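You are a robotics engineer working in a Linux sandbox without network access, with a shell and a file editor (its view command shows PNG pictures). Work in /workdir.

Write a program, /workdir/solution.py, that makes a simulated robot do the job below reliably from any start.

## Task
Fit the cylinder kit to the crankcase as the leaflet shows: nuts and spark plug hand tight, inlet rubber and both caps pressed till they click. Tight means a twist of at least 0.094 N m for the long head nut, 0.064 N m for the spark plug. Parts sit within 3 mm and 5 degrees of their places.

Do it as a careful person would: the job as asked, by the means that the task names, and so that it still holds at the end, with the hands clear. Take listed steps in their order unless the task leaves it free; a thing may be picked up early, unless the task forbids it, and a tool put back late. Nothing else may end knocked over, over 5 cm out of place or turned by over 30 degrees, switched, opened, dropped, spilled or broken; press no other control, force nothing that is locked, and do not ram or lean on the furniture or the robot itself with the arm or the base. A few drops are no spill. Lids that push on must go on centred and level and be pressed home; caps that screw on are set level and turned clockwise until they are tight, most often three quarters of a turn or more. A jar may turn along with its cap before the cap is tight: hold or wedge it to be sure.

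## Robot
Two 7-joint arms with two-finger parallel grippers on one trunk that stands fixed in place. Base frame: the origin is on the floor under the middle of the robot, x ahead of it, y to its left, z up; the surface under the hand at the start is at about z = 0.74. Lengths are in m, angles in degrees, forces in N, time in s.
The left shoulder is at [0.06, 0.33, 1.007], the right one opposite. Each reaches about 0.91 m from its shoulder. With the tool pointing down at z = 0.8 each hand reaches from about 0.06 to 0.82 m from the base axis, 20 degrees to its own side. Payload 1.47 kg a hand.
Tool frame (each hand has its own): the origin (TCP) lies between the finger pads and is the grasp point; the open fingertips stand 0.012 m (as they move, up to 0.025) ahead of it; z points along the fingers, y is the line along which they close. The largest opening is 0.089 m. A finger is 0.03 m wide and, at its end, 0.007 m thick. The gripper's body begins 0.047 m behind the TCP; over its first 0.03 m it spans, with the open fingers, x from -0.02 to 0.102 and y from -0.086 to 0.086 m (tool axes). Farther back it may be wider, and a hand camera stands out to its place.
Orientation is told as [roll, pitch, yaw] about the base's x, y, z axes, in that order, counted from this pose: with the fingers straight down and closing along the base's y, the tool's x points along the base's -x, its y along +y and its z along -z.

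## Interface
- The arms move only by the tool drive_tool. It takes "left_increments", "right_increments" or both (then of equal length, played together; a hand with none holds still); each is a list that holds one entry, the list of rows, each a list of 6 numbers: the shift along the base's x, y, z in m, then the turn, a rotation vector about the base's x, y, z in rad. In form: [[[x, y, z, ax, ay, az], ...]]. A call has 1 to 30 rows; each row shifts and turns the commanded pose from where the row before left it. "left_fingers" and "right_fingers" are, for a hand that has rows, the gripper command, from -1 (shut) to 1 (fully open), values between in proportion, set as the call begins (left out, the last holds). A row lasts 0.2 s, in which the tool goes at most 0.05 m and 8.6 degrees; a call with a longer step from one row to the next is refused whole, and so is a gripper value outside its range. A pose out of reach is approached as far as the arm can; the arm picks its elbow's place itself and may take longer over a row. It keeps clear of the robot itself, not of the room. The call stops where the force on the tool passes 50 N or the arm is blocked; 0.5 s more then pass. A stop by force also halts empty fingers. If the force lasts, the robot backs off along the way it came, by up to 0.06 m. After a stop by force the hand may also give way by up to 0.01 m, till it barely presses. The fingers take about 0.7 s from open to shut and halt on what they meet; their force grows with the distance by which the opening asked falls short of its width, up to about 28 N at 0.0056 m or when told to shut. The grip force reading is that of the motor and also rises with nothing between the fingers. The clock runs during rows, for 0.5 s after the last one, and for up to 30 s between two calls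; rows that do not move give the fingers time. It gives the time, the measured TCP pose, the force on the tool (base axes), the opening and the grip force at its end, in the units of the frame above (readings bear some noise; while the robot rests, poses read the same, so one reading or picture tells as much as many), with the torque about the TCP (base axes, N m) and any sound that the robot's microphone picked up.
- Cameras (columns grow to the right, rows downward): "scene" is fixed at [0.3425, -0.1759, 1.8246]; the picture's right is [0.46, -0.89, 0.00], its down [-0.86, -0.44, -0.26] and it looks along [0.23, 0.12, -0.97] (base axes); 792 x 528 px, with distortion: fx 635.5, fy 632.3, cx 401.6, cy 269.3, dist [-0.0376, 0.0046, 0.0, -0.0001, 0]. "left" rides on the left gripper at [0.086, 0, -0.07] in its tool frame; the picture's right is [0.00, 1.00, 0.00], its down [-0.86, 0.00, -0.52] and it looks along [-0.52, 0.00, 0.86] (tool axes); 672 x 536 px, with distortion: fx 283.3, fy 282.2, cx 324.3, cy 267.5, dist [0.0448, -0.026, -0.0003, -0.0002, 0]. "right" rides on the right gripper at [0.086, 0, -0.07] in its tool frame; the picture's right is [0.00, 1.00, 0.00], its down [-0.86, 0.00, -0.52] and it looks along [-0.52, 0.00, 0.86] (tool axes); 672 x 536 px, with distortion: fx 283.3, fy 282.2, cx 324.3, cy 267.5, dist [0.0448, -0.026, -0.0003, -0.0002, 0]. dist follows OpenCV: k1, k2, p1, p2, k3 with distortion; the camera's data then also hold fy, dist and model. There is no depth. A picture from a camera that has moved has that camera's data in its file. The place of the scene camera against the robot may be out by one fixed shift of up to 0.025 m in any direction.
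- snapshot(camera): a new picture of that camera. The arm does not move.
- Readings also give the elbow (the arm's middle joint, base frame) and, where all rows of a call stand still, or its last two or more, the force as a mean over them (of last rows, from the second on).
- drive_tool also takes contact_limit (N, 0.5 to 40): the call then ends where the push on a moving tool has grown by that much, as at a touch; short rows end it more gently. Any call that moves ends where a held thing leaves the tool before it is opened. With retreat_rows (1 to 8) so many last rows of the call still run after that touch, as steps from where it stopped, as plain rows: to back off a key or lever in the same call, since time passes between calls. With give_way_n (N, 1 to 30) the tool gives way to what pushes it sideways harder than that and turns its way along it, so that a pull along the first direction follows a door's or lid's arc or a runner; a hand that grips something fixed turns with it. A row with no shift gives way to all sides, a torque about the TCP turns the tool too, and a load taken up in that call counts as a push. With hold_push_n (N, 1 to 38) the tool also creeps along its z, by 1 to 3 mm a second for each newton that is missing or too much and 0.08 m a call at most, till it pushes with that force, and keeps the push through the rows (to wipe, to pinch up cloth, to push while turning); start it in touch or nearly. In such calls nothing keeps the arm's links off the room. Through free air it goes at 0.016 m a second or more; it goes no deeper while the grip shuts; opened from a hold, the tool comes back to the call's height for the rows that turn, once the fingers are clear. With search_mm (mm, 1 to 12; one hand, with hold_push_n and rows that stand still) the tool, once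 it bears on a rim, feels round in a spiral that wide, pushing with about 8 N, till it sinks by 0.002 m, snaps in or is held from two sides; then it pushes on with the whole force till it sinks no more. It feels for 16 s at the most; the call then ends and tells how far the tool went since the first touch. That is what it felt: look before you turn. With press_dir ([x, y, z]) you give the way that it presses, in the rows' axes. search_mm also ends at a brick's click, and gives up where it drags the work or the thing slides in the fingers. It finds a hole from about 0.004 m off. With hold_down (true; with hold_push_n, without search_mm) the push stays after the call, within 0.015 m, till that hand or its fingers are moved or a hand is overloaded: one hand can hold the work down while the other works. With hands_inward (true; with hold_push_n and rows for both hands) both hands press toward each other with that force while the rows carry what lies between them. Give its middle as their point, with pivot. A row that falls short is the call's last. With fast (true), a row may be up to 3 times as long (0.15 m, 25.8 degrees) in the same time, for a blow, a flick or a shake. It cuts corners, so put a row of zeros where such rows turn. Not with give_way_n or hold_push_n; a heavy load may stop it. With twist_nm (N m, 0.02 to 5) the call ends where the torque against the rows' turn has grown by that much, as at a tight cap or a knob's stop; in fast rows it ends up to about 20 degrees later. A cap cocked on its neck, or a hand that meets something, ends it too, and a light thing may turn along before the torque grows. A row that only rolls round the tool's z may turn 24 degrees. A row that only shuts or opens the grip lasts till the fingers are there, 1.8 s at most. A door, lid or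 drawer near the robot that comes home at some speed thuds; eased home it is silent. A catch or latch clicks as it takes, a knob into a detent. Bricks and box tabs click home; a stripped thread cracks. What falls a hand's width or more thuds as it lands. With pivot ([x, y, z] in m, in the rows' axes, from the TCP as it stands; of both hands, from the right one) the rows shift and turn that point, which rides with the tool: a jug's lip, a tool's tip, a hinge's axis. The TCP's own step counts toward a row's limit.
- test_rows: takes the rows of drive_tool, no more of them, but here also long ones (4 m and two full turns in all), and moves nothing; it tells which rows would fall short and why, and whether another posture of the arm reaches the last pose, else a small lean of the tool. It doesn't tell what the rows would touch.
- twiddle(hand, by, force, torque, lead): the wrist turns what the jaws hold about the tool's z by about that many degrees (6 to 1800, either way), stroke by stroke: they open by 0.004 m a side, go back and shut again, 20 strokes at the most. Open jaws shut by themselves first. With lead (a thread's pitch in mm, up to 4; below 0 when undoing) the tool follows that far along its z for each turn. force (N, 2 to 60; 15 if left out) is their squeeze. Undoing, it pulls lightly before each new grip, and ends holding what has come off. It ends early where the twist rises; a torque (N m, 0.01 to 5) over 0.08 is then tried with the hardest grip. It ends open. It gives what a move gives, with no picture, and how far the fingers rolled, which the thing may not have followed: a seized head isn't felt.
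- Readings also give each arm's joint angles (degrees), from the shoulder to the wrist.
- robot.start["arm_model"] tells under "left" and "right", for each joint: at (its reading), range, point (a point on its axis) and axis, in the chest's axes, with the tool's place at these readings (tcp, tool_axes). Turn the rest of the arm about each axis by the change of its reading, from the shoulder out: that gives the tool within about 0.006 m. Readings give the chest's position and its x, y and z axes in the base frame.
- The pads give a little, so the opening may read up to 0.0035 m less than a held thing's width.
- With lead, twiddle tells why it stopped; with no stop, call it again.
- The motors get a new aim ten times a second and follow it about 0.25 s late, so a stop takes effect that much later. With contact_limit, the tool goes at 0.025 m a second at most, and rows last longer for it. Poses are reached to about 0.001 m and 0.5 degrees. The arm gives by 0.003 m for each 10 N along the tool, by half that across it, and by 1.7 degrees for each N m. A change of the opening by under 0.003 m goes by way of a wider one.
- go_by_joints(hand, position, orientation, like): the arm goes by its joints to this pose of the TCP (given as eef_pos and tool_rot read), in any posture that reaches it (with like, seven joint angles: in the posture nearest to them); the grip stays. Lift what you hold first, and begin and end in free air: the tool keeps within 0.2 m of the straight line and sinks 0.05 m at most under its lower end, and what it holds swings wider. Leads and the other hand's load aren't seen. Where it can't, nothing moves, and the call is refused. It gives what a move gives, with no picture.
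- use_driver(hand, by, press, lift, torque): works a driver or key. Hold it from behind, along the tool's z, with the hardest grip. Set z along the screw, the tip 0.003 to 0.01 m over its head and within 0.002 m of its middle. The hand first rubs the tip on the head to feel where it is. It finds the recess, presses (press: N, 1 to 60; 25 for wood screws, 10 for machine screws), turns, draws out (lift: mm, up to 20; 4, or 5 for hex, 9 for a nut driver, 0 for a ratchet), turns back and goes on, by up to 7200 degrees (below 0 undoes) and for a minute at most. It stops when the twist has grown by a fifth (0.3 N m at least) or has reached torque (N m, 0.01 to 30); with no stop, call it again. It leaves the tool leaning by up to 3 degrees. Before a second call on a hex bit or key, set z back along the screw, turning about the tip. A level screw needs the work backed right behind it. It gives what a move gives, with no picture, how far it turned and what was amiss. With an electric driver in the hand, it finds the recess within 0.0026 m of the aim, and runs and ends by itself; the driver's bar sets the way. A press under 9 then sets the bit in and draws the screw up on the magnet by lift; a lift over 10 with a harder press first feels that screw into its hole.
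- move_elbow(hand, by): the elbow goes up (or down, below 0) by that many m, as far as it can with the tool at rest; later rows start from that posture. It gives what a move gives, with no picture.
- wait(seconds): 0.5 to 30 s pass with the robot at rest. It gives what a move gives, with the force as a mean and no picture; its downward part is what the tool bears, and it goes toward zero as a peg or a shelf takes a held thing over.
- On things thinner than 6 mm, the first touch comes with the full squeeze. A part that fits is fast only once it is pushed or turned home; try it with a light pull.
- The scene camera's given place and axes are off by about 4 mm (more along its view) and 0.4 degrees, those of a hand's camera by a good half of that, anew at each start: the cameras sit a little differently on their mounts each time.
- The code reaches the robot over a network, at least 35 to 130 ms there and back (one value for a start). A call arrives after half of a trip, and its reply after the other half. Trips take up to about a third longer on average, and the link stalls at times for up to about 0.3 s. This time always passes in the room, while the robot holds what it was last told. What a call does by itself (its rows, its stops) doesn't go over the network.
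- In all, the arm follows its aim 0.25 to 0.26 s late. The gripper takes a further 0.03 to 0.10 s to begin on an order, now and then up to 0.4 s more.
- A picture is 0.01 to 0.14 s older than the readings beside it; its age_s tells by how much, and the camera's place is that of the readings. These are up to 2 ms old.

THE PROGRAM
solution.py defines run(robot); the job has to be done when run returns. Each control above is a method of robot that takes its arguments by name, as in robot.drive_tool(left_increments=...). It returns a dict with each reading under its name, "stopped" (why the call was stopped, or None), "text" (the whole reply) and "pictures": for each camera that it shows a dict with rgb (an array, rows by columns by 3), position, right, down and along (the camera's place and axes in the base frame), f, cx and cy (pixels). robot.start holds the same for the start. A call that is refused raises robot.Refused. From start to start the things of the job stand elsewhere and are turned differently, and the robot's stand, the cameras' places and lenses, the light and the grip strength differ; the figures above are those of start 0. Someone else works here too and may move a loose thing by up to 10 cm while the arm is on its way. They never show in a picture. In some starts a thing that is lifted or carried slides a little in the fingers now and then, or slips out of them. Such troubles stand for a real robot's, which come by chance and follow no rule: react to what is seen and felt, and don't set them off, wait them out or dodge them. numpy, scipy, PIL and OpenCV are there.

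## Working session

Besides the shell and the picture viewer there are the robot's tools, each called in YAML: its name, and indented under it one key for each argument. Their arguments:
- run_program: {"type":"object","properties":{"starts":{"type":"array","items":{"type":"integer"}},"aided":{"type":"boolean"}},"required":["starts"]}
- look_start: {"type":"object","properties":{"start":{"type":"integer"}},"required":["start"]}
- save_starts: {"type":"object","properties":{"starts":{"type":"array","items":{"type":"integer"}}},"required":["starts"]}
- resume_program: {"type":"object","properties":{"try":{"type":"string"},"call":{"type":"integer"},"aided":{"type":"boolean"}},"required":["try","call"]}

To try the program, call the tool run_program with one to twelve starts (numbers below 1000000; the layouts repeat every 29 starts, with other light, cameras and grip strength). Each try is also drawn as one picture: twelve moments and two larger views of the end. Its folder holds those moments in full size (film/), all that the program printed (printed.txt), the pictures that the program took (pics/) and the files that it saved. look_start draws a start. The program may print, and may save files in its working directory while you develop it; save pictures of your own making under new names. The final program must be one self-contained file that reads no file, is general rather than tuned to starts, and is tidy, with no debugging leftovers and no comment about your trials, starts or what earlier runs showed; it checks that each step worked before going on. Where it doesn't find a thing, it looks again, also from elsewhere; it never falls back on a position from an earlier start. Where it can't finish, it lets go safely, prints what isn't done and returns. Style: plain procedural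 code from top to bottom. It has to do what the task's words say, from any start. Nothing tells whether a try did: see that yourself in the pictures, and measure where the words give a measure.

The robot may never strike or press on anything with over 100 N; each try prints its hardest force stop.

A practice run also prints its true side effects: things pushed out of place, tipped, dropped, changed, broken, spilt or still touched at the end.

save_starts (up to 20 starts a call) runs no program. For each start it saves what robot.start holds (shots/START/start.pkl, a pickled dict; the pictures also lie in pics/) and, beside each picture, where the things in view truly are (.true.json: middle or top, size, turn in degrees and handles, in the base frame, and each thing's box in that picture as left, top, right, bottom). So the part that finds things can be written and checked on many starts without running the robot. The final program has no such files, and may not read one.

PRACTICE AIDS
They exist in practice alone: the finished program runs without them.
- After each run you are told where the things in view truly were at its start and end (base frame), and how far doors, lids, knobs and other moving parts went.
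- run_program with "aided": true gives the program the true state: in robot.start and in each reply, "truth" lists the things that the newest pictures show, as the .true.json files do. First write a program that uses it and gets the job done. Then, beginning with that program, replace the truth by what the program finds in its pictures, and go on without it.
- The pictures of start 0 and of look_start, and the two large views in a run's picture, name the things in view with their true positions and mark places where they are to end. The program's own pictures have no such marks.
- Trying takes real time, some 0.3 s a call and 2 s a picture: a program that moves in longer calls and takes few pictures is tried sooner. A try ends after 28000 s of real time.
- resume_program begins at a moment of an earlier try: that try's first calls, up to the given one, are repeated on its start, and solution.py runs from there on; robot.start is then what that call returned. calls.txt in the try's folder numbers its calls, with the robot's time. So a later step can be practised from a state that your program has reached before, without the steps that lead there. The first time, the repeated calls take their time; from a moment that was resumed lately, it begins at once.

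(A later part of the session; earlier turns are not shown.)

```bash
cd /workdir && cat src/a_geom.py src/b_parts.py
```

```text
from functools import lru_cache
from itertools import product
from types import SimpleNamespace as Record

import cv2
import numpy as np
from scipy.linalg import block_diag, eigvalsh
from scipy.spatial.transform import Rotation

MM = 0.001
X, Y, Z = np.eye(3)


# ---------------------------------------------------------------- poses

def unit(v):
    return v / np.maximum(np.linalg.norm(v, axis=-1, keepdims=True), 1e-12)


def dot(a, b):
    return (a * b).sum(-1)


def turn(axis, degrees):
    return Rotation.from_rotvec(np.radians(degrees) * unit(np.asarray(axis, float))).as_matrix()


def pose(position=(0, 0, 0), axes=np.eye(3)):
    T = np.eye(4)
    T[:3, :3], T[:3, 3] = axes, position
    return T


def inverse(T):
    return pose(-T[:3, :3].T @ T[:3, 3], T[:3, :3].T)


def carry(T, points):
    return np.asarray(points) @ T[:3, :3].T + T[:3, 3]


def shifted(T, by):
    return pose(T[:3, 3] + by, T[:3, :3])


def nudged(T, step):
    """T shifted by step[:3] and turned about its origin by the rotation vector step[3:]."""
    return pose(T[:3, 3] + step[:3], Rotation.from_rotvec(step[3:]).as_matrix() @ T[:3, :3])


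def difference(T, start):
    """The step for which nudged(start, step) is T."""
    spin = Rotation.from_matrix(T[:3, :3] @ start[:3, :3].T).as_rotvec()
    return np.r_[T[:3, 3] - start[:3, 3], spin]


def angle(a, b):
    return np.degrees(np.arccos(np.clip(dot(unit(a), unit(b)), -1, 1)))


def heading(v):
    return np.degrees(np.arctan2(v[..., 1], v[..., 0]))


def wrap(degrees, period=360):
    return (degrees + period / 2) % period - period / 2


# ---------------------------------------------------------------- shapes (sizes in mm)
# A shape is a set of convex hulls, each with its planes and corners, and points along the edges.

def circle(diameter, x=0, y=0):
    n = 16 if diameter < 12 else 24 if diameter < 30 else 40
    a = 2 * np.pi * (np.arange(n) + 0.5) / n
    return diameter / (1 + np.cos(np.pi / n)) * np.c_[np.cos(a), np.sin(a)] + [x, y]


def hexagon(across_flats):
    a = np.radians(np.arange(0, 360, 60))
    return across_flats / np.sqrt(3) * np.c_[np.cos(a), np.sin(a)]


def oblong(length, width, x=0, y=0, corner=0):
    n = 5 if corner else 1
    a = np.radians((np.arange(4)[:, None] * 90 + np.linspace(0, 90, n)).ravel())
    signs = np.repeat([[1, 1], [-1, 1], [-1, -1], [1, -1]], n, 0)
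    return signs * [length / 2 - corner, width / 2 - corner] + corner * np.c_[np.cos(a), np.sin(a)] + [x, y]


def edge_points(a, b, n0, n1, sharp):
    """Points along the edges a-b, each with its direction and the normals of the faces that meet there."""
    counts = np.ceil(np.linalg.norm(b - a, axis=1) / (2.03 * MM)).astype(int)
    i = np.repeat(np.arange(len(a)), counts)
    along = (np.arange(len(i)) - (np.cumsum(counts) - counts)[i] + 0.5) / counts[i]
    return np.c_[a[i] + along[:, None] * (b - a)[i], unit(b - a)[i], n0[i], n1[i], sharp[i]]


def solid(*levels, creases=True):
    """A body through convex outlines, given as outline, height, outline, height... from below."""
    rings = MM * np.array([np.c_[o, np.full(len(o), z)] for o, z in zip(levels[::2], levels[1::2])])
    ahead = np.roll(rings, -1, 1)
    sides = unit(np.cross(ahead[1:] - rings[:-1], rings[1:] - ahead[:-1]))
    faces = np.concatenate([0 * sides[:1] - Z, sides, 0 * sides[:1] + Z])
    a, b, n0, n1 = (np.concatenate([u.reshape(-1, 3), v.reshape(-1, 3)]) for u, v in (
        (rings, rings[:-1]), (ahead, rings[1:]), (faces[:-1], sides), (faces[1:], np.roll(sides, 1, 1))))
    layers = [(n, low, high) for n, low, high in zip(sides, rings, rings[1:]) if high[0, 2] > low[0, 2]]
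    return Record(edges=edge_points(a, b, n0, n1, creases & (angle(n0, n1) > 40)),
                  hulls=[np.vstack([np.c_[n, dot(n, low)], [0, 0, -1, -low[0, 2]], [0, 0, 1, high[0, 2]]])
                         for n, low, high in layers],
                  corners=[np.vstack([low, high]) for _, low, high in layers])


def prism(outline, low, high, creases=True):
    return solid(outline, low, outline, high, creases=creases)


def turned(*profile, creases=True):
    """A round body, given as diameter, height, diameter, height... from below."""
    outline = circle(max(profile[::2])) / max(profile[::2])
    return solid(*[v if i % 2 else v * outline for i, v in enumerate(profile)], creases=creases)


def rim(outline, height, facing=1):
    """The edge of a hole in a face that looks up (or down)."""
    a = MM * np.c_[outline, np.full(len(outline), height)]
    n = 0 * a + facing * Z
    return Record(edges=edge_points(a, np.roll(a, -1, 0), n, n, np.ones(len(a))), hulls=[], corners=[])


def placed(shape, T):
    R, p = T[:3, :3], T[:3, 3]
    edges = shape.edges.copy()
    edges[:, :12] = (edges[:, :12].reshape(-1, 4, 3) @ R.T).reshape(-1, 12)
    edges[:, :3] += p
    hulls = [np.c_[h[:, :3] @ R.T, h[:, 3] + h[:, :3] @ R.T @ p] for h in shape.hulls]
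    return Record(edges=edges, hulls=hulls, corners=[carry(T, c) for c in shape.corners])


def joined(*shapes):
    return Record(edges=np.vstack([s.edges for s in shapes]), hulls=[h for s in shapes for h in s.hulls],
                  corners=[c for s in shapes for c in s.corners])


def hidden(points, eye, hulls, skin=0.2 * MM):
    """Which points one of the convex hulls hides from the eye."""
    if not hulls or not len(points):
        return np.zeros(len(points), bool)
    planes = np.vstack(hulls).astype(np.float32)
    starts = np.cumsum([0] + [len(h) for h in hulls[:-1]])
    here = planes[:, :3] @ points.T.astype(np.float32) - planes[:, 3:] + np.float32(skin)
    there = planes[:, :3] @ np.float32(eye)[:, None] - planes[:, 3:] + np.float32(skin)
    rise = there - here
    crossing = -here / np.where(rise == 0, np.float32(1e-12), rise)
    enter = np.maximum.reduceat(np.where(rise < 0, crossing, 0), starts)
    leave = np.minimum.reduceat(np.where(rise >= 0, crossing, 1), starts)
    return (enter < leave).any(0)
# ---------------------------------------------------------------- the kit (sizes in mm)

TABLE, BOARD, DECK = 0.740, 0.749, 0.832
STUDS = [(23, 23), (-23, -23), (23, -23), (-23, 23)]      # the first two take the dowels
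STUD_TOP, PORT_X, PORT_TOP = 93.6, 82, -16
SIDEWAYS = turn(X, 90)
DOWN = np.diag([-1.0, 1.0, -1.0])                         # the tool's axes with the fingers straight down


def fingertip(width):
    """How far the fingertips stand ahead of the TCP at that opening."""
    return np.sqrt(0.055 ** 2 - (width / 2 - 0.009) ** 2) - 0.030


def plain(shape):
    """The shape as something that only hides what lies behind it."""
    return Record(edges=shape.edges[:0], hulls=shape.hulls, corners=shape.corners)


def holes(diameter, height, facing=1):
    return [rim(circle(diameter, x, y), height, facing) for x, y in STUDS]


def washer_shape(outside, inside, height):
    return joined(prism(circle(outside), 0, height), rim(circle(inside), height), rim(circle(inside), 0, -1))


CRANKCASE = joined(
    prism(oblong(189, 139, 28), -92, -80), prism(oblong(72, 70.4, corner=6.4), -17, 0),
    rim(circle(47), 0), prism(circle(37.4), 3, 44), *[prism(circle(5.1, x, y), 0, STUD_TOP, False) for x, y in STUDS],
    prism(oblong(53.7, 44.1, PORT_X), -41, PORT_TOP), rim(oblong(27, 21, PORT_X), PORT_TOP),
    plain(prism(oblong(78, 68), -80, -17)), plain(prism(oblong(76, 48, 72), -80, -26)),
    plain(placed(turned(58, 0, 58, 56), pose([0, 0, -46 * MM], SIDEWAYS))),
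    plain(placed(turned(20, -62, 20, 64), pose([0, 0, -46 * MM], SIDEWAYS))))

BARREL = joined(
    prism(oblong(89.6, 83.8, corner=11.6), 15, 66), plain(prism(oblong(56, 56), 5, 16)), prism(oblong(61, 61, corner=4), 0, 7),
    prism(circle(45.3), -15, 0), prism(circle(44.6), 66, 68.5), rim(circle(40.2), 68.5),
    *holes(9.4, 66), *holes(9.6, 0, -1),
    placed(joined(turned(30.5, 20, 30.5, 56, 33.5, 56, 33.5, 61), rim(circle(21.5), 61)), pose([0, 0, 27.5 * MM], SIDEWAYS)))

HEAD = joined(
    prism(oblong(89.4, 83.4, corner=11.6), 0, 14), prism(circle(25.8), 14, 25.6), rim(circle(15.3), 25.6), *holes(7.6, 14),
    *[prism(oblong(2.2, length, side * x), 14, 25.5) for side in (1, -1) for x, length in ((35, 71.3), (42.4, 61.3))],
    *[prism(oblong(2.2, 23.5, x, y), 14, 25.5) for x in (-11, -3.7, 3.7, 11) for y in (-28.8, 28.8)])

LEFT_BOARD = joined(
    prism(oblong(280, 220), -9, 0), prism(oblong(22, 28, 105, 62), 0, 8), prism(oblong(32, 36, 43, 62), 0, 26),
    prism(circle(38, 45, -45), 0, 10), *[prism(circle(4.4, -108, y), 0, 5) for y in (40, 78)],
    *[plain(prism(oblong(4, 28, x, 63), 0, 7.5)) for x in (-58, -12)],
    *[plain(prism(oblong(4, 52, x, -51), 0, 7.5)) for x in (-112, -58)])

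RIGHT_BOARD = joined(
    prism(oblong(280, 220), -9, 0), *[prism(oblong(70, 4, 75, y), 0, 6) for y in (12, 78)],
    prism(oblong(23, 23, -5, -70), 0, 14), prism(circle(10.4, 60, -70), 0, 12),
    *[prism(circle(4.3, -62, y), 0, 7) for y in (78, 36, -6, -48)],
    *[plain(prism(circle(6, -108, y), 0, 12)) for y in (78, 36, -6, -48)])

HOLDERS = {'base gasket': [('left board', -85, -51)], 'head gasket': [('left board', -35, 63)],
           'washer': [('right board', -108, y) for y in (78, 36, -6, -48)]}      # they lie 8 mm over the board

LEAFLET = joined(placed(prism(oblong(3, 420, 1.5), 2, 302), pose([0, 0, 3.5 * MM], turn(Y, 30))),
                 plain(prism(oblong(160, 420, 85), 0, 4)))


def hold(width, height, pitches=(0,), pad=0, aside=0, spins=(0,), cost=0):
    """Ways to hold a part across that width. The point of the fingertips' edge that is pad from its middle lies
    at that height of the part and aside of its axis, while the tool leans by a pitch, one way or the other."""
    found = []
    for spin, pitch, side in product(spins, pitches, (1, -1)):
        if side > 0 or pitch or pad or aside:
            axes = turn(Y, -side * pitch) @ DOWN
            tcp = np.array([-side * aside, 0, height]) * MM - axes @ [side * pad * MM, 0, fingertip(width * MM)]
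            found.append(Record(tool=pose(axes=turn(Z, spin)) @ pose(tcp, axes), width=width * MM, cost=cost,
                                straight=not (pitch or pad or aside)))
    return found


def kind(shape, colour, size, symmetry, rests, *holds, count=1, filled=0.7, stands=True):
    """symmetry: the turn about its axis after which it looks the same. rests: how else than upright it may lie.
    filled: how much of its outline shows its colour. stands: whether it can safely be set down upright."""
    return Record(shape=shape, colour=colour, size=size * MM, symmetry=symmetry, rests=[np.eye(3), *rests],
                  holds=sum(holds, []), count=count, filled=filled, stands=stands)


ROUND, LYING, ON_FLAT = 15, turn(Y, 90), turn(Y, 90) @ turn(Z, 30)
KINDS = {
    'dowel': kind(
        washer_shape(9, 6.2, 15.6), 'brass', 10, ROUND, [LYING],
        hold(9, 7, (0, 15, 30, 45), 7), hold(9, 6, [55], -9), hold(9, 6, [35], -11), hold(9, 8, [90], 0, -3.6),
        count=2, filled=0.4),
    'base gasket': kind(
        joined(prism(oblong(61, 61, corner=3), 0, 1.5), rim(circle(47.2), 1.5), *holes(10.1, 1.5)), 'mint', 66, 90, [],
        hold(61, -3), hold(61, -2.5, (15, 30, 45), 6, 12), hold(61, 0.3, cost=3), filled=0.2),
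    'barrel': kind(
        BARREL, 'steel', 80, 360, [LYING],
        hold(83.8, 45, spins=(0, 180)), hold(83.8, 46, (15, 30, 35, 45, 55), spins=(0, 180)),
        hold(83.8, 62, [90], 0, -10, spins=(0, 180))),
    'head gasket': kind(
        washer_shape(55, 45.8, 1.5), 'copper', 60, ROUND, [],
        hold(55, -2), hold(55, -2, (15, 30), 9), hold(55, 0.3, cost=3), filled=0.25),
    'head': kind(
        HEAD, 'steel', 80, 180, [],
        hold(25.8, 16, spins=[90]), hold(25.8, 18.5, (15, 30), 9, spins=[90]), hold(83.4, 7, (0, 15, 30, 45), 7, cost=1)),
    'washer': kind(
        washer_shape(14.8, 7.2, 1.6), 'steel', 15, ROUND, [],
        hold(14.8, -2.2, (30, 40), 12), hold(14.8, -1.5, cost=1), hold(14.8, 0.3, cost=3), count=4),
    'nut': kind(
        joined(prism(circle(13), 0, 9), prism(hexagon(13), 9, 26.7), rim(circle(6.5), 0, -1)), 'zinc', 15, 60, [ON_FLAT],
        hold(13, 14.5), hold(13, 14, (15, 30, 45), 7), hold(15, 14.5, spins=[30], cost=2),
        hold(15, 18.6, [55], -6, spins=[30]), hold(15, 15.5, [35], -9, spins=[30]), hold(15, 17, [90], 0, -5.5, [30]),
        count=4),
    'spark plug': kind(
        joined(prism(circle(13.5), 0, 12.5), prism(hexagon(20.9), 12.5, 22.7),
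               turned(18, 22.7, 16, 27.5, 12, 27.5, 12, 54.5, 8.3, 56.6, 6.3, 56.6, 6.3, 63.8)), 'steel', 24, 60, [ON_FLAT],
        hold(12, 35, spins=(0, 15, 30, 45)), hold(12, 38, (15, 35, 55), spins=(0, 30)),
        hold(12, 39, [35], -4, spins=[30]), hold(12, 44, [90], 0, -7, [30])),
    'plug cap': kind(
        turned(20.7, 0, 20.7, 29.5, 17.7, 33.3, 17.7, 43, 9.8, 49.8), 'red', 22, ROUND, [LYING],
        hold(20.7, 12), hold(20.7, 17, (15, 35, 55)), hold(20.7, 17, [35], -4), hold(20.7, 18, [90], 0, -7)),
    'reed block': kind(
        joined(prism(oblong(46, 38), 0, 7.5), rim(oblong(19.2, 13), 7.5),
               solid(oblong(25, 3.3), -24.5, oblong(26, 20), -3.5, oblong(26, 20), 0)),
        'black', 40, 180, [turn(X, 54.7), turn(Y, 66.8)],
        hold(38, 1.5, [0], 0, 10), hold(38, 0, (15, 30, 45), 7, 5), hold(46, 1.5, spins=[90]),
        hold(46, 0, (15, 30, 45, 55), 7, spins=[90]), stands=False),
    'inlet rubber': kind(
        joined(prism(oblong(46, 37.5), 0, 3.4), turned(29.2, 3.4, 29.2, 31.9, 26.2, 33.4), rim(circle(21.2), 33.4),
               prism(circle(29.6), 11, 18.2), prism(oblong(18, 12), -6.8, 0)),
        'black', 40, 180, [turn(X, 28), turn(Y, 26), turn(X, 98), turn(Y, 106)],
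        hold(29.2, 12, spins=range(0, 180, 15)), hold(29.2, 14, (15, 35, 55), 4, spins=range(0, 180, 30))),
    'inlet cap': kind(
        prism(circle(34.6), 0, 11.9), 'yellow', 34, ROUND, [],
        hold(34.6, 3), hold(34.6, 4, (15, 30), 10)),
}


def step(name, x, y, seat, entry, drop=0, guide=None, thread=None, clicks=False, push=5):
    """Where a part goes on the crankcase. entry: the height of the part at which it may first touch.
    drop: how far it may be left to slide home. guide: the part that it must be in line with, if not the crankcase.
    thread: pitch, twist and the height at which it takes. push: the force with which it is put in."""
    return Record(name=name, seat=pose(np.array([x, y, seat]) * MM), entry=(entry - seat) * MM, drop=drop * MM,
                  guide=guide, thread=thread, clicks=clicks, push=push)


STEPS = [*[step('dowel', x, y, -6, STUD_TOP, 70, push=3) for x, y in STUDS[:2]],
         step('base gasket', 0, 0, 0, STUD_TOP, 45, push=3),
         step('barrel', 0, 0, 1.8, STUD_TOP, push=6),
         step('head gasket', 0, 0, 68, STUD_TOP, 8, 'barrel', push=3),
         step('head', 0, 0, 70, STUD_TOP, push=6),
         *[step('washer', x, y, 84, STUD_TOP, 16, push=2) for x, y in STUDS],
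         *[step('nut', x, y, 85.4, STUD_TOP, thread=Record(pitch=1, twist=0.15, start=5.9 * MM), push=3) for x, y in STUDS],
         step('spark plug', 0, 0, 84.6, 95.6, 0, 'head', Record(pitch=1.25, twist=0.12, start=9.1 * MM), push=3),
         step('plug cap', 0, 0, 119.5, 148.4, 0, 'head', clicks=True, push=8),
         step('reed block', PORT_X, 0, PORT_TOP, PORT_TOP + 24.5, 6, push=4),
         step('inlet rubber', PORT_X, 0, -7.4, -1.5, clicks=True, push=8),
         step('inlet cap', PORT_X, 0, 16.4, 26, clicks=True, push=8)]
```

```bash
cd /workdir && cat src/c_fit.py src/d_arm.py
```

```text
# ---------------------------------------------------------------- pictures

CAMERA_MOUNT = pose([0.086, 0, -0.07], turn(Y, -31.16) @ turn(Z, 90))
MOUNT_ERROR = {'left': np.eye(4), 'right': np.eye(4)}


def make_view(picture, hand):
    rgb = picture['rgb'].astype(np.float32)
    smooth, light = cv2.GaussianBlur(rgb, (0, 0), 0.7), cv2.GaussianBlur(rgb, (0, 0), 5) + 20
    slopes = [cv2.Scharr(smooth, cv2.CV_32F, dx, 1 - dx, scale=1 / 32) / light for dx in (1, 0)]
    axes = Rotation.from_matrix(np.array([picture[k] for k in ('right', 'down', 'along')]).T).as_matrix()
    return Record(hand=hand, rgb=rgb, slopes=slopes, given=pose(picture['position'], axes),
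                  focal=np.array([picture['f'], picture['fy']]), centre=np.array([picture['cx'], picture['cy']]),
                  dist=np.array(picture['dist']))


def camera(view):
    return view.given @ MOUNT_ERROR[view.hand]


def pixels(view, points):
    """Where points, given in the camera's own axes, fall in the picture."""
    x, y = (points[..., i] / np.maximum(points[..., 2], 0.01) for i in (0, 1))
    k1, k2, p1, p2, k3 = view.dist
    r2 = np.minimum(x * x + y * y, 2.6)
    gain = 1 + r2 * (k1 + r2 * (k2 + r2 * k3))
    return view.centre + view.focal * np.stack([x * gain + 2 * p1 * x * y + p2 * (r2 + 2 * x * x),
                                                y * gain + 2 * p2 * x * y + p1 * (r2 + 2 * y * y)], -1)


def project(view, points):
    return pixels(view, carry(inverse(camera(view)), points))


def sight_lines(view, uv):
    K = np.array([[view.focal[0], 0, view.centre[0]], [0, view.focal[1], view.centre[1]], [0, 0, 1]])
    xy = cv2.undistortPoints(np.reshape(uv, (-1, 1, 2)).astype(float), K, view.dist)[:, 0]
    return unit(np.c_[xy, np.ones(len(xy))]) @ camera(view)[:3, :3].T


def in_picture(view, uv, margin=4):
    return ((uv > margin) & (uv < np.array(view.rgb.shape[1::-1]) - 1 - margin)).all(-1)


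def sample(image, uv):
    uv = uv.astype(np.float32)
    return cv2.remap(image, uv[..., 0], uv[..., 1], cv2.INTER_LINEAR, borderMode=cv2.BORDER_REPLICATE)


def visible_edges(shape, T, view, screens=(), most=700):
    """Row numbers of the shape's edge points that show in the view."""
    eye = camera(view)[:3, 3]
    own_eye = carry(inverse(T), eye)
    e = shape.edges
    sight = own_eye - e[:, :3]
    front0, front1 = dot(sight, e[:, 6:9]) > 0, dot(sight, e[:, 9:12]) > 0
    rows = np.flatnonzero((front0 != front1) | (front0 & (e[:, 12] > 0)))
    rows = rows[np.abs(dot(unit(sight[rows]), e[rows, 3:6])) < 0.985]
    rows = rows[in_picture(view, project(view, carry(T, e[rows, :3])))]
    if len(rows) > most:
        rows = rows[np.random.default_rng(0).permutation(len(rows))[:most]]
    rows = rows[~hidden(e[rows, :3], own_eye, shape.hulls)]
    return rows[~hidden(carry(T, e[rows, :3]), eye, [*view.gripper.hulls, *screens])]


def match_edges(view, edges, T, spread):
    """For each edge point: its place before the camera, its normal in the picture,
    how many pixels along that normal the best edge lies, and how well that one fits."""
    seen = inverse(camera(view)) @ T
    points = carry(seen, edges[:, :3])
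    uv = pixels(view, points)
    along = unit(pixels(view, points + 0.1 * MM * edges[:, 3:6] @ seen[:3, :3].T) - uv)
    normal = np.c_[-along[:, 1], along[:, 0]]
    reach = int(2.5 * spread + 2)
    steps = np.arange(-reach, reach + 1.0)
    gx, gy = (sample(s, uv[:, None] + steps[:, None] * normal[:, None]) for s in view.slopes)
    nx, ny = normal.T.astype(np.float32)[:, :, None, None]
    across, aside = gx * nx + gy * ny, gx * ny - gy * nx
    strength, slant = (np.sqrt(np.einsum('ijk,ijk->ij', g, g)) for g in (across, aside))
    before, middle, after = strength[:, :-2], strength[:, 1:-1], strength[:, 2:]
    offset = steps[1:-1] + 0.5 * (before - after) / np.minimum(before + after - 2 * middle, -1e-6)
    clear = np.maximum(middle - 1.5 * slant[:, 1:-1], 0) * (middle >= before) * (middle > after)
    merit = clear ** 2 / (clear ** 2 + 0.04 ** 2) * np.exp(-0.5 * (offset / spread) ** 2)
    best = np.arange(len(edges)), merit.argmax(1)
    return points, normal, np.where(merit[best] > 0, offset[best], 0), merit[best]


def fit(shape, T, views, slack, spreads=(4, 3, 2, 1.5, 1, 1, 1), screens=(), axes=np.eye(3), calibrate=False, most=700):
    """Moves the shape from T until its edges lie on those in the views. slack is how far it may plausibly
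    go along and about each of the axes (mm, degrees). Gives the pose, as score the share of
    the edges found (for the direction in which it is least), and as evidence how many more than by chance."""
    start, hand = T, views[0].hand
    slack = np.reshape([slack, (3, 3, 3, 0.4, 0.4, 0.4)][:1 + calibrate], (-1, 2, 3)) * [[MM], [np.radians(1)]]
    stiffness = block_diag(*[axes / s ** 2 @ axes.T for s in slack.reshape(-1, 3)])
    for i, spread in enumerate(spreads):
        if i % 3 == 0:
            shown = [shape.edges[visible_edges(shape, T, v, screens, most)] for v in views]
        H, evidence, found, sought = stiffness.copy(), 0, np.zeros((2, 2)), 4 * np.eye(2)
        g = -H @ np.r_[difference(T, start), difference(MOUNT_ERROR[hand], np.eye(4)) if calibrate else []]
        for view, edges in zip(views, shown):
            if len(edges):
                points, normal, offset, merit = match_edges(view, edges, T, spread)
                pull = normal * view.focal / points[:, 2:]
                pull = np.c_[pull, -dot(pull, points[:, :2]) / points[:, 2]]
                world = pull @ camera(view)[:3, :3].T
                J = np.c_[world, np.cross(edges[:, :3] @ T[:3, :3].T, world)]
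                if calibrate:
                    J = np.c_[J, -pull, -np.cross(points, pull)]
                weighted = J.T * merit / (2 + spread ** 2)
                H += weighted @ J
                g += weighted @ offset
                evidence += (merit - 0.25).sum()
                across = unit(world[:, :2])
                found, sought = found + across.T * merit @ across, sought + across.T @ across
        step = np.linalg.solve(H, g)
        T = nudged(T, step[:6])
        if calibrate:
            MOUNT_ERROR[hand] = nudged(MOUNT_ERROR[hand], step[6:])
    return Record(T=T, score=eigvalsh(found, sought)[0], evidence=evidence)
# ---------------------------------------------------------------- the arms

ROBOT = Record(link=None, now=None)
SHOULDER = {'left': np.array([0.06, 0.33, 1.007]), 'right': np.array([0.06, -0.33, 1.007])}
UPPER_ARM, FOREARM = 0.2977, 0.3512
STILL, WIDE = [np.zeros(6)], 0.089


class Trouble(Exception):
    """A step went wrong and has to be tried anew."""


def call(control, **arguments):
    ROBOT.now = getattr(ROBOT.link, control)(**arguments)
    return ROBOT.now


def tool(hand):
    spin = Rotation.from_euler('xyz', ROBOT.now[hand + '_tool_rot'], degrees=True)
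    return pose(ROBOT.now[hand + '_eef_pos'], spin.as_matrix() @ DOWN)


def opening(hand):
    return ROBOT.now[hand + '_width']


def force(hand):
    return np.array(ROBOT.now[hand + '_wrist_force'])


def gripper_boxes(width):
    """The hand as boxes in the tool's frame (lowest and highest corner): fingers, links, body, camera, wrist."""
    w, tip = width / 2 / MM, fingertip(width) / MM
    side = [(-15.7, w, tip - 43, 15.7, w + 6.7, tip), (-10.5, w, tip - 45, 10.5, w + 13, tip - 8),
            (-15, min(w, 0.7 * w + 2), -50, 15, w + 20, tip - 42), (-9, w + 10, tip - 70, 9, w + 32, tip - 46),
            (-9, w + 25, tip - 92, 9, min(w + 52, 87), tip - 54)]
    sides = [box for x0, y0, z0, x1, y1, z1 in side for box in ((x0, y0, z0, x1, y1, z1), (x0, -y1, z0, x1, -y0, z1))]
    body = [(-21, -53, -60, 21, 53, -47), (-28, -53, -75, 28, 53, -57), (-37, -53, -160, 37, 53, -72),
            (-56, -20, -119, -30, 20, -78), (35, -6, -125, 80, 6, -85), (73, -15, -80, 100, 15, -61),
            (80, -15, -98, 110, 15, -75), (-48, -48, -300, 48, 48, -150)]
    return MM * np.array(sides + body).reshape(-1, 2, 3)


def gripper_shape(T, width, margin=1.0 * MM):
    """What the hand hides from its own camera."""
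    boxes = gripper_boxes(width)[:12] + [[-margin], [margin]]
    normals = np.vstack([T[:3, :3].T, -T[:3, :3].T])
    return Record(hulls=[np.c_[normals, np.r_[high, -low] + normals @ T[:3, 3]] for low, high in boxes],
                  corners=list(carry(T, box_corners(boxes))))


def box_corners(boxes):
    return boxes[:, np.indices((2, 2, 2)).reshape(3, 8).T, range(3)]


def posture(hand, T):
    """The arm with its elbow up and the tool at T: joint angles, stretch, elbow and wrist."""
    x, z = T[..., :3, 0], T[..., :3, 2]
    flange = T[..., :3, 3] - 0.247 * z - SHOULDER[hand]
    fore = unit(flange * [1, 1, 0])
    for _ in range(12):
        aside = unit(fore - dot(fore, z)[..., None] * z)
        wrist = flange - 0.076 * aside
        stretch, out = np.linalg.norm(wrist, axis=-1), unit(wrist * [1, 1, 0])
        slope, d = np.arctan2(wrist[..., 2], dot(wrist, out)), np.clip(stretch, 0.06, 0.6487)
        upper = slope + np.arccos((UPPER_ARM ** 2 + d ** 2 - FOREARM ** 2) / (2 * UPPER_ARM * d))
        lower = slope - np.arccos((FOREARM ** 2 + d ** 2 - UPPER_ARM ** 2) / (2 * FOREARM * d)) - np.radians(12.75)
        fore = np.cos(lower)[..., None] * out + np.sin(lower)[..., None] * Z
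    elbow = UPPER_ARM * (np.cos(upper)[..., None] * out + np.sin(upper)[..., None] * Z)
    upper = upper + np.radians(10.16)
    hinge, knuckle, s = np.cross(Z, out), unit(np.cross(fore, z)), 1 if hand == 'right' else -1
    joints = [s * np.arctan2(out[..., 1], out[..., 0]), np.pi / 2 - upper, 0 * upper, upper - lower,
              s * np.arctan2(dot(np.cross(hinge, knuckle), fore), dot(hinge, knuckle)),
              np.arccos(np.clip(dot(fore, z), -1, 1)), s * np.arctan2(dot(np.cross(aside, x), z), dot(aside, x))]
    return np.degrees(np.stack(joints, -1)), stretch, elbow + SHOULDER[hand], wrist + SHOULDER[hand]


def drive(hand, rows, width=None, **options):
    """Plays rows of steps; gives why the robot stopped, or None."""
    if width is not None:
        options[hand + '_fingers'] = float(np.clip(width / 0.0445 - 1, -1, 1))
    for i in range(0, len(rows), 30):
        options[hand + '_increments'] = [[[float(v) for v in row] for row in rows[i:i + 30]]]
        if call('drive_tool', **options)['stopped']:
            break
    return ROBOT.now['stopped']


def steps_between(start, end, pace=0.04):
    step = difference(end, start)
    n = int(max(np.linalg.norm(step[:3]) / pace, np.linalg.norm(step[3:]) / np.radians(8.2))) + 1
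    return [step / n] * n


def glide(hand, T, pace=0.04, **options):
    return drive(hand, steps_between(tool(hand), T, pace) + 2 * STILL, **options)


def set_fingers(hand, width):
    return drive(hand, 3 * STILL, width)


def jump(hand, T):
    """Goes to T joint by joint, into the posture with the elbow up."""
    spin = Rotation.from_matrix(T[:3, :3] @ DOWN).as_euler('xyz', degrees=True)
    try:
        call('go_by_joints', hand=hand, position=T[:3, 3].tolist(), orientation=spin.tolist(),
             like=posture(hand, T)[0].tolist())
    except ROBOT.link.Refused:
        return False
    return not ROBOT.now['stopped']


def photograph(hand):
    view = make_view(ROBOT.link.snapshot(camera=hand)['pictures'][hand], hand)
    view.given = tool(hand) @ CAMERA_MOUNT
    view.gripper = gripper_shape(tool(hand), opening(hand))
    return view
```

```bash
cd /workdir && cat src/e_find.py
```

```text
# ---------------------------------------------------------------- finding things

# Ranges of log(red/green), log(blue/green) and log(green), counted from the colour of the table.
COLOURS = {
    'green': (-0.07, 0.10, -0.10, 0.09, -9, 9), 'blue': (-0.2, 0.17, 0.22, 9, -9, 9),
    'mint': (-0.25, -0.05, -0.14, 0.0, -0.2, 9), 'copper': (0.47, 0.85, -0.6, -0.08, -9, 9),
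    'brass': (0.03, 0.62, -1.5, -0.27, -9, 9), 'zinc': (-0.03, 0.43, -0.48, -0.08, -9, 9),
    'red': (0.85, 9, -9, 9, -9, 9), 'yellow': (0.3, 0.85, -9, -0.7, -0.3, 9),
    'black': (0.14, 0.40, 0.03, 0.32, -9, -0.1), 'grey': (0.14, 0.43, -0.08, 0.26, -9, 9)}
TINTS = {'left': 0, 'right': 0}
CELL = 3 * MM
GRID = np.stack(np.meshgrid(np.arange(0.15, 1.05, CELL), np.arange(-0.85, 0.75, CELL), indexing='ij'), -1)
LEVEL, FREE = (3, 3, 0.3, 0.2, 0.2, 8), (3, 3, 3, 6, 6, 8)      # slack of a fit

# fixtures: the crankcase, boards and leaflet. loose and fitted: the parts. mistaken: what a closer look did not
# bear out. table: its edges.
WORLD = Record(fixtures={}, loose=[], fitted=[], mistaken=[], table=None)
LOAD = {'left': None, 'right': None}                            # what each hand holds: the part and its pose in the tool


def thing(name, shape, T, score=1.0):
    return Record(name=name, shape=shape, T=T, score=score, body=placed(shape, T), relief=None)


def everything():
    return [*WORLD.fixtures.values(), *WORLD.loose, *WORLD.fitted]


def middle(item):
    corners = np.vstack(item.body.corners)
    return (corners.min(0) + corners.max(0)) / 2


def uncovered(view, shapes):
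    """1 for the pixels that none of the shapes covers."""
    mask = np.ones(view.rgb.shape[:2], np.float32)
    for corners in (c for shape in shapes for c in shape.corners):
        cv2.fillConvexPoly(mask, cv2.convexHull(project(view, corners).clip(-2000, 2000).astype(np.int32)), 0)
    return mask


def prepare(view):
    """Adds to the view its colours, counted from that of the table, and the run of its edges."""
    r, g, b = np.moveaxis(np.log(cv2.GaussianBlur(view.rgb, (0, 0), 0.8) + 3), -1, 0)
    view.free = cv2.erode(uncovered(view, [view.gripper]), np.ones((11, 11)))
    u, w, picked = r - g, b - g, (view.free > 0) & (g > 3.5)
    TINTS[view.hand] += np.histogram2d(u[picked][::7], w[picked][::7], 100, [[-0.6, 0.4]] * 2)[0]
    counts = np.sqrt(cv2.GaussianBlur(TINTS[view.hand], (0, 0), 1.5))
    table_and_board = counts[:55, :65] + 0.5 * counts[28:83, 7:72]
    u0, w0 = -0.595 + 0.01 * np.array(np.unravel_index(table_and_board.argmax(), table_and_board.shape))
    view.tones = np.dstack([u - u0, w - w0, g - 4.6]).astype(np.float32)
    gx, gy = view.slopes
    run = np.dstack([dot(gx, gx) - dot(gy, gy), 2 * dot(gx, gy)])
    size = np.hypot(run[..., 0], run[..., 1])
    view.busy = size / (size + 0.05 ** 2)
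    view.run = cv2.GaussianBlur(run * (view.free / (size + 0.05 ** 2))[..., None], (0, 0), 1.5)
    view.colours = {}
    return view


def coloured(view, colour):
    """1 for the pixels that have that colour."""
    if colour not in view.colours:
        limits = np.array(COLOURS['grey' if colour == 'steel' else colour], float)
        view.colours[colour] = cv2.inRange(view.tones, limits[::2], limits[1::2])
    return view.colours[colour] / np.float32(255)


def ground_plan(views, colour, height, masks=None):
    """For each cell of GRID, the share of the views that see that colour there, at that height. Near views count more."""
    rough = np.dstack([GRID[::10, ::10], np.full(GRID[::10, ::10].shape[:2], height)])
    index = np.stack(np.indices(GRID.shape[:2])[::-1], -1) / 10
    total = 0
    for view, mask in zip(views, masks or [v.free for v in views]):
        nearness = np.minimum(0.35 / np.linalg.norm(rough - camera(view)[:3, 3], axis=-1), 1) ** 4
        there = sample(np.dstack([project(view, rough), nearness]).astype(np.float32), index)
        shown = coloured(view, colour) * (view.busy if colour == 'steel' else 1)
        total = total + there[..., 2:] * cv2.remap(np.dstack([shown * mask, mask]), there[..., :2], None, cv2.INTER_LINEAR)
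    return total[..., 0] / (total[..., 1] + 0.15)


def peaks(answer, apart, most, least):
    """The highest cells of the answer, some way apart."""
    answer, found = answer.copy(), []
    while len(found) < most and answer.max() > least:
        i, j = np.unravel_index(answer.argmax(), answer.shape)
        found.append((i, j))
        cv2.circle(answer, (int(j), int(i)), int(apart / CELL), -1.0, -1)
    return found


def rectangles(plan, length, width, yaws, most=1, open_back=False):
    """Poses of rectangles (sizes in mm) that stand out of the plan."""
    reach = int(np.hypot(length, width) * MM / 2 / CELL) + 8
    answers = []
    for yaw in yaws:
        offsets = (np.stack(np.indices((2 * reach + 1,) * 2), -1) - reach) * CELL / MM @ turn(Z, yaw)[:2, :2]
        out = (np.abs(offsets) - [length / 2, width / 2]).max(-1)
        counted = offsets[..., 0] < (0 if open_back else np.inf)
        inside, outside = (out < 0) & (out > -25) & counted, (out > 0) & (out < 15) & counted
        answers.append(cv2.filter2D(plan, -1, np.float32(inside / inside.sum() - outside / outside.sum())))
    return [pose([*GRID[cell], 0], turn(Z, yaws[np.array([a[cell] for a in answers]).argmax()]))
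            for cell in peaks(np.max(answers, 0), 0.8 * width * MM, most, 0.1)]


def best_views(views, point, screens=(), most=4):
    """The nearest views in which the point shows."""
    ranked = []
    for view in views:
        eye, uv = camera(view)[:3, 3], project(view, point)
        if (dot(point - eye, camera(view)[:3, 2]) > 0 and in_picture(view, uv, 12) and view.free[int(uv[1]), int(uv[0])]
                and not hidden(point[None], eye, screens)[0]):
            ranked.append((np.linalg.norm(point - eye), len(ranked), view))
    return [view for _, _, view in sorted(ranked)[:most]]


def fit_fixture(name, shape, guesses, views):
    fits = [fit(shape, T, views, (8, 8, 0.3, 0.1, 0.1, 5), (8, 6, 4, 3, 2, 1.5, 1), most=300) for T in guesses]
    best = max(fits, key=lambda f: f.score)
    return thing(name, shape, best.T, best.score)


def find_crankcase(views):
    plates = rectangles(ground_plan(views, 'blue', TABLE + 0.012), 189, 139, range(0, 180, 4))
    guesses = [T @ pose([0, 0, DECK], turn(Z, yaw)) @ pose([-0.028, 0, 0]) for T in plates for yaw in (0, 180)]
    found = fit_fixture('crankcase', CRANKCASE, guesses, views) if guesses else None
    return found if found and found.score > 0.18 else None


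def find_surroundings(views):
    """Enters the table's edges, the boards and the leaflet in WORLD."""
    green = ground_plan(views, 'green', TABLE)
    green = cv2.morphologyEx(np.uint8(green > 0.5), cv2.MORPH_OPEN, np.ones((5, 5)))
    xs, ys = GRID[green.sum(1) > 50, 0, 0], GRID[0, green.sum(0) > 40, 1]
    WORLD.table = Record(front=xs.min(), right=ys.min(), left=ys.max())
    inside = (GRID[..., 0] > xs.min()) & (GRID[..., 1] > ys.min()) & (GRID[..., 1] < ys.max())
    grey = ground_plan(views, 'grey', BOARD) * inside
    sheets = rectangles(grey + ground_plan(views, 'blue', BOARD) - green, 80, 420, range(-40, 41, 3), 4, open_back=True)
    sheets = [T @ pose([-0.048, 0, TABLE]) for T in sheets if T[0, 3] > xs.min() + 0.3]
    if sheets:
        T = fit_fixture('leaflet', LEAFLET, sheets, views).T
        slid = [T @ pose([0, aside * MM, 0]) for aside in range(-120, 121, 30)]
        WORLD.fixtures['leaflet'] = fit_fixture('leaflet', LEAFLET, slid, views)
    boards = sorted(rectangles(grey, 280, 220, range(-90, 90, 3), 2), key=lambda T: -T[1, 3])
    for T, name, shape in zip(boards, ('left board', 'right board'), (LEFT_BOARD, RIGHT_BOARD)):
        guesses = [T @ pose([0, 0, BOARD], turn(Z, yaw)) for yaw in (0, 180)]
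        WORLD.fixtures[name] = fit_fixture(name, shape, guesses, views)


def standing(skip=None):
    """The things that may hide others."""
    return [item for item in everything() if item is not skip and not item.name.endswith('board')]


def screens_for(point, skip=None):
    """The hulls of the other things that may stand between a camera and the point."""
    return [hull for item in standing(skip) for hull, corners in zip(item.body.hulls, item.body.corners)
            if corners[:, 2].max() > point[2] - 0.03 and np.linalg.norm(corners.mean(0) - point) < 0.2]


def resting(shape, axes, spot):
    """The pose in which the shape, so turned, stands with its middle on the spot."""
    corners = np.vstack(shape.corners) @ axes.T
    low, high = corners.min(0), corners.max(0)
    return pose(spot - [*(low + high)[:2] / 2, low[2]], axes)


def rough_poses(kind, spot, views, screens, most=3):
    """Poses near the spot in which the part's edges run best with those in the views."""
    reach, pace = 6 * MM + kind.size * 0.3, 1.8 * MM + kind.size / 70
    steps = np.arange(-reach, reach + MM, pace)
    offsets = np.array(list(product(steps, steps, (0, BOARD - TABLE, 17 * MM))))
    ranked = []
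    for i, rest in enumerate(kind.rests):
        period = 360 if i else min(kind.symmetry, 180)
        for yaw in np.arange(0, period, 7.5 if kind.size > 0.05 and period > ROUND else 15):
            T = resting(kind.shape, turn(Z, yaw) @ rest, np.r_[spot, TABLE])
            total, count = np.zeros(len(offsets)), 20
            for view in views:
                edges = kind.shape.edges[visible_edges(kind.shape, shifted(T, 9 * MM * Z), view, screens, 90)]
                if len(edges):
                    points = carry(T, edges[:, :3])
                    uv = project(view, points)
                    u, v = unit(project(view, points + 0.1 * MM * edges[:, 3:6] @ T[:3, :3].T) - uv).T
                    moves = project(view, points.mean(0) + offsets) - project(view, points.mean(0))
                    total += np.einsum('ijk,jk->i', sample(view.run, uv + moves[:, None]), np.c_[v * v - u * u, -2 * u * v])
                    count += len(edges)
            ranked.append((-total.max() / count, len(ranked), shifted(T, offsets[total.argmax()])))
    return [T for _, _, T in sorted(ranked)[:most]]


def colour_share(item, views):
    """How much of what the views show of the part has its colour."""
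    shown = area = 1e-6
    for view in views:
        mask = (1 - uncovered(view, [item.body])) * view.free
        shown, area = shown + (mask * coloured(view, KINDS[item.name].colour)).sum(), area + mask.sum()
    return shown / area


def best_fit(shape, guesses, views, screens):
    return max((fit(shape, T, views, FREE, (3, 2, 2, 1.5, 1, 1), screens) for T in guesses), key=lambda f: f.evidence)


def polished(name, found, views, screens):
    """Tries whether the part fits better leaning a little, or turned by quarters."""
    kind = KINDS[name]
    centre = pose(np.vstack(kind.shape.corners).mean(0) * Z)
    for turns in ([turn(axis, 11) for axis in (X, Y, -X, -Y)], [turn(Z, a) for a in range(90, kind.symmetry, 90)]) * 2:
        guesses = [found.T] + [found.T @ centre @ pose(axes=R) @ inverse(centre) for R in turns]
        found = best_fit(kind.shape, guesses, views, screens)
    return found


def unexplained(view):
    """1 for the pixels that show the table or a board's face and nothing that is known to stand there."""
    table, eye = WORLD.table, camera(view)[:3, 3]
    boards = [item.body for item in everything() if item.name.endswith('board')]
    mask = view.free * uncovered(view, [item.body for item in standing()] + [Record(corners=b.corners[1:]) for b in boards])
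    for board in boards:
        for uv in project(view, board.edges[:, :3]).clip(-50, 2000):
            cv2.circle(mask, (int(uv[0]), int(uv[1])), 3, 0, -1)
    uv = np.stack(np.indices(mask[::8, ::8].shape)[::-1], -1) * 8 + 4
    sights = sight_lines(view, uv).reshape(*uv.shape[:2], 3)
    x, y, _ = np.moveaxis(eye + sights * (TABLE - eye[2]) / np.minimum(sights[..., 2:], -0.01), -1, 0)
    inside = (x > table.front - 0.04) & (x < table.front + 0.6) & (y > table.right + 0.02) & (y < table.left + 0.05)
    return mask * cv2.resize(np.float32(inside), mask.shape[::-1])


def on_table(points):
    table, x, y = WORLD.table, points[..., 0], points[..., 1]
    return (x > table.front - 0.01) & (x < table.front + 0.53) & (y > table.right + 0.03) & (y < table.left + 0.02)


def seeds(name, views, masks, most):
    """The spots of the table that look most like the part."""
    kind = KINDS[name]
    height = np.ptp(np.vstack(kind.shape.corners)[:, 2])
    plan = np.max([ground_plan(views, kind.colour, TABLE + 5 * MM + share * height, masks) for share in (0.25, 0.7)], 0)
    width = kind.size / CELL
    answer = (cv2.GaussianBlur(plan, (0, 0), width / 4) - 0.7 * cv2.GaussianBlur(plan, (0, 0), width / 1.5)) * on_table(GRID)
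    return [np.r_[GRID[cell], BOARD + height / 2] for cell in peaks(answer, 0.7 * kind.size + 6 * MM, most, 0.05)]


def rated(name, found, views):
    """The fit as a thing, whose score also tells how well its colour agrees."""
    item = thing(name, KINDS[name].shape, found.T)
    item.score = found.score * min(colour_share(item, views) / KINDS[name].filled, 1) * on_table(middle(item))
    return item


def candidate(name, point, views):
    """The part as it fits best near the point, or None."""
    kind, screens = KINDS[name], screens_for(point)
    near = best_views(views, point, screens)
    if not near:
        return None
    found = best_fit(kind.shape, rough_poses(kind, point[:2], near, screens), near, screens)
    if kind.size > 0.03 and found.score > 0.12:
        found = polished(name, found, near, screens)
    return rated(name, found, near)


def on_holders(name, views):
    """The part as it fits on each of the holders that the boards have for it."""
    for board, x, y in HOLDERS.get(name, []):
        if board in WORLD.fixtures:
            T = WORLD.fixtures[board].T @ pose([x * MM, y * MM, 8 * MM])
            screens = screens_for(T[:3, 3])
            near = best_views(views, T[:3, 3], screens)
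            if near:
                yield rated(name, fit(KINDS[name].shape, T, near, LEVEL, (2, 2, 1.5, 1, 1), screens), near)


def overlapping(a, b):
    apart = np.linalg.norm((middle(a) - middle(b))[:2])
    return (apart < 0.3 * (KINDS[a.name].size + KINDS[b.name].size) + 3 * MM
            or any((hull[:, :3] @ middle(a) - hull[:, 3]).max() < 2 * MM for hull in b.body.hulls))


def missing(name):
    held = [load.item for load in LOAD.values() if load]
    return KINDS[name].count - sum(item.name == name for item in WORLD.loose + WORLD.fitted + held)


def accept(found, log=None):
    """Enters the best of the parts found in WORLD, as far as they are missing."""
    for item in sorted(filter(None, found), key=lambda item: -item.score):
        clash = any(overlapping(item, other) for other in WORLD.loose + [o for o in WORLD.mistaken if o.name == item.name])
        if item.score > 0.16 and missing(item.name) and not clash:
            WORLD.loose.append(item)
        elif log is not None and not clash:
            log.append(item)


def find_parts(views, log=None):
    """Searches the views for the parts that are missing, the most telling ones first."""
    for group in (('plug cap', 'inlet cap'), ('reed block', 'inlet rubber'), ('barrel', 'head'),
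                  ('head gasket', 'base gasket', 'washer'), ('nut', 'dowel'), ('spark plug',)):
        accept([item for name in group if missing(name) for item in on_holders(name, views)], log)
        names = [name for name in group if missing(name)]
        masks = [unexplained(view) for view in views if names]
        accept([candidate(name, point, views) for name in names
                for point in seeds(name, views, masks, missing(name) + (7 if KINDS[name].size < 0.03 else 3))], log)
```

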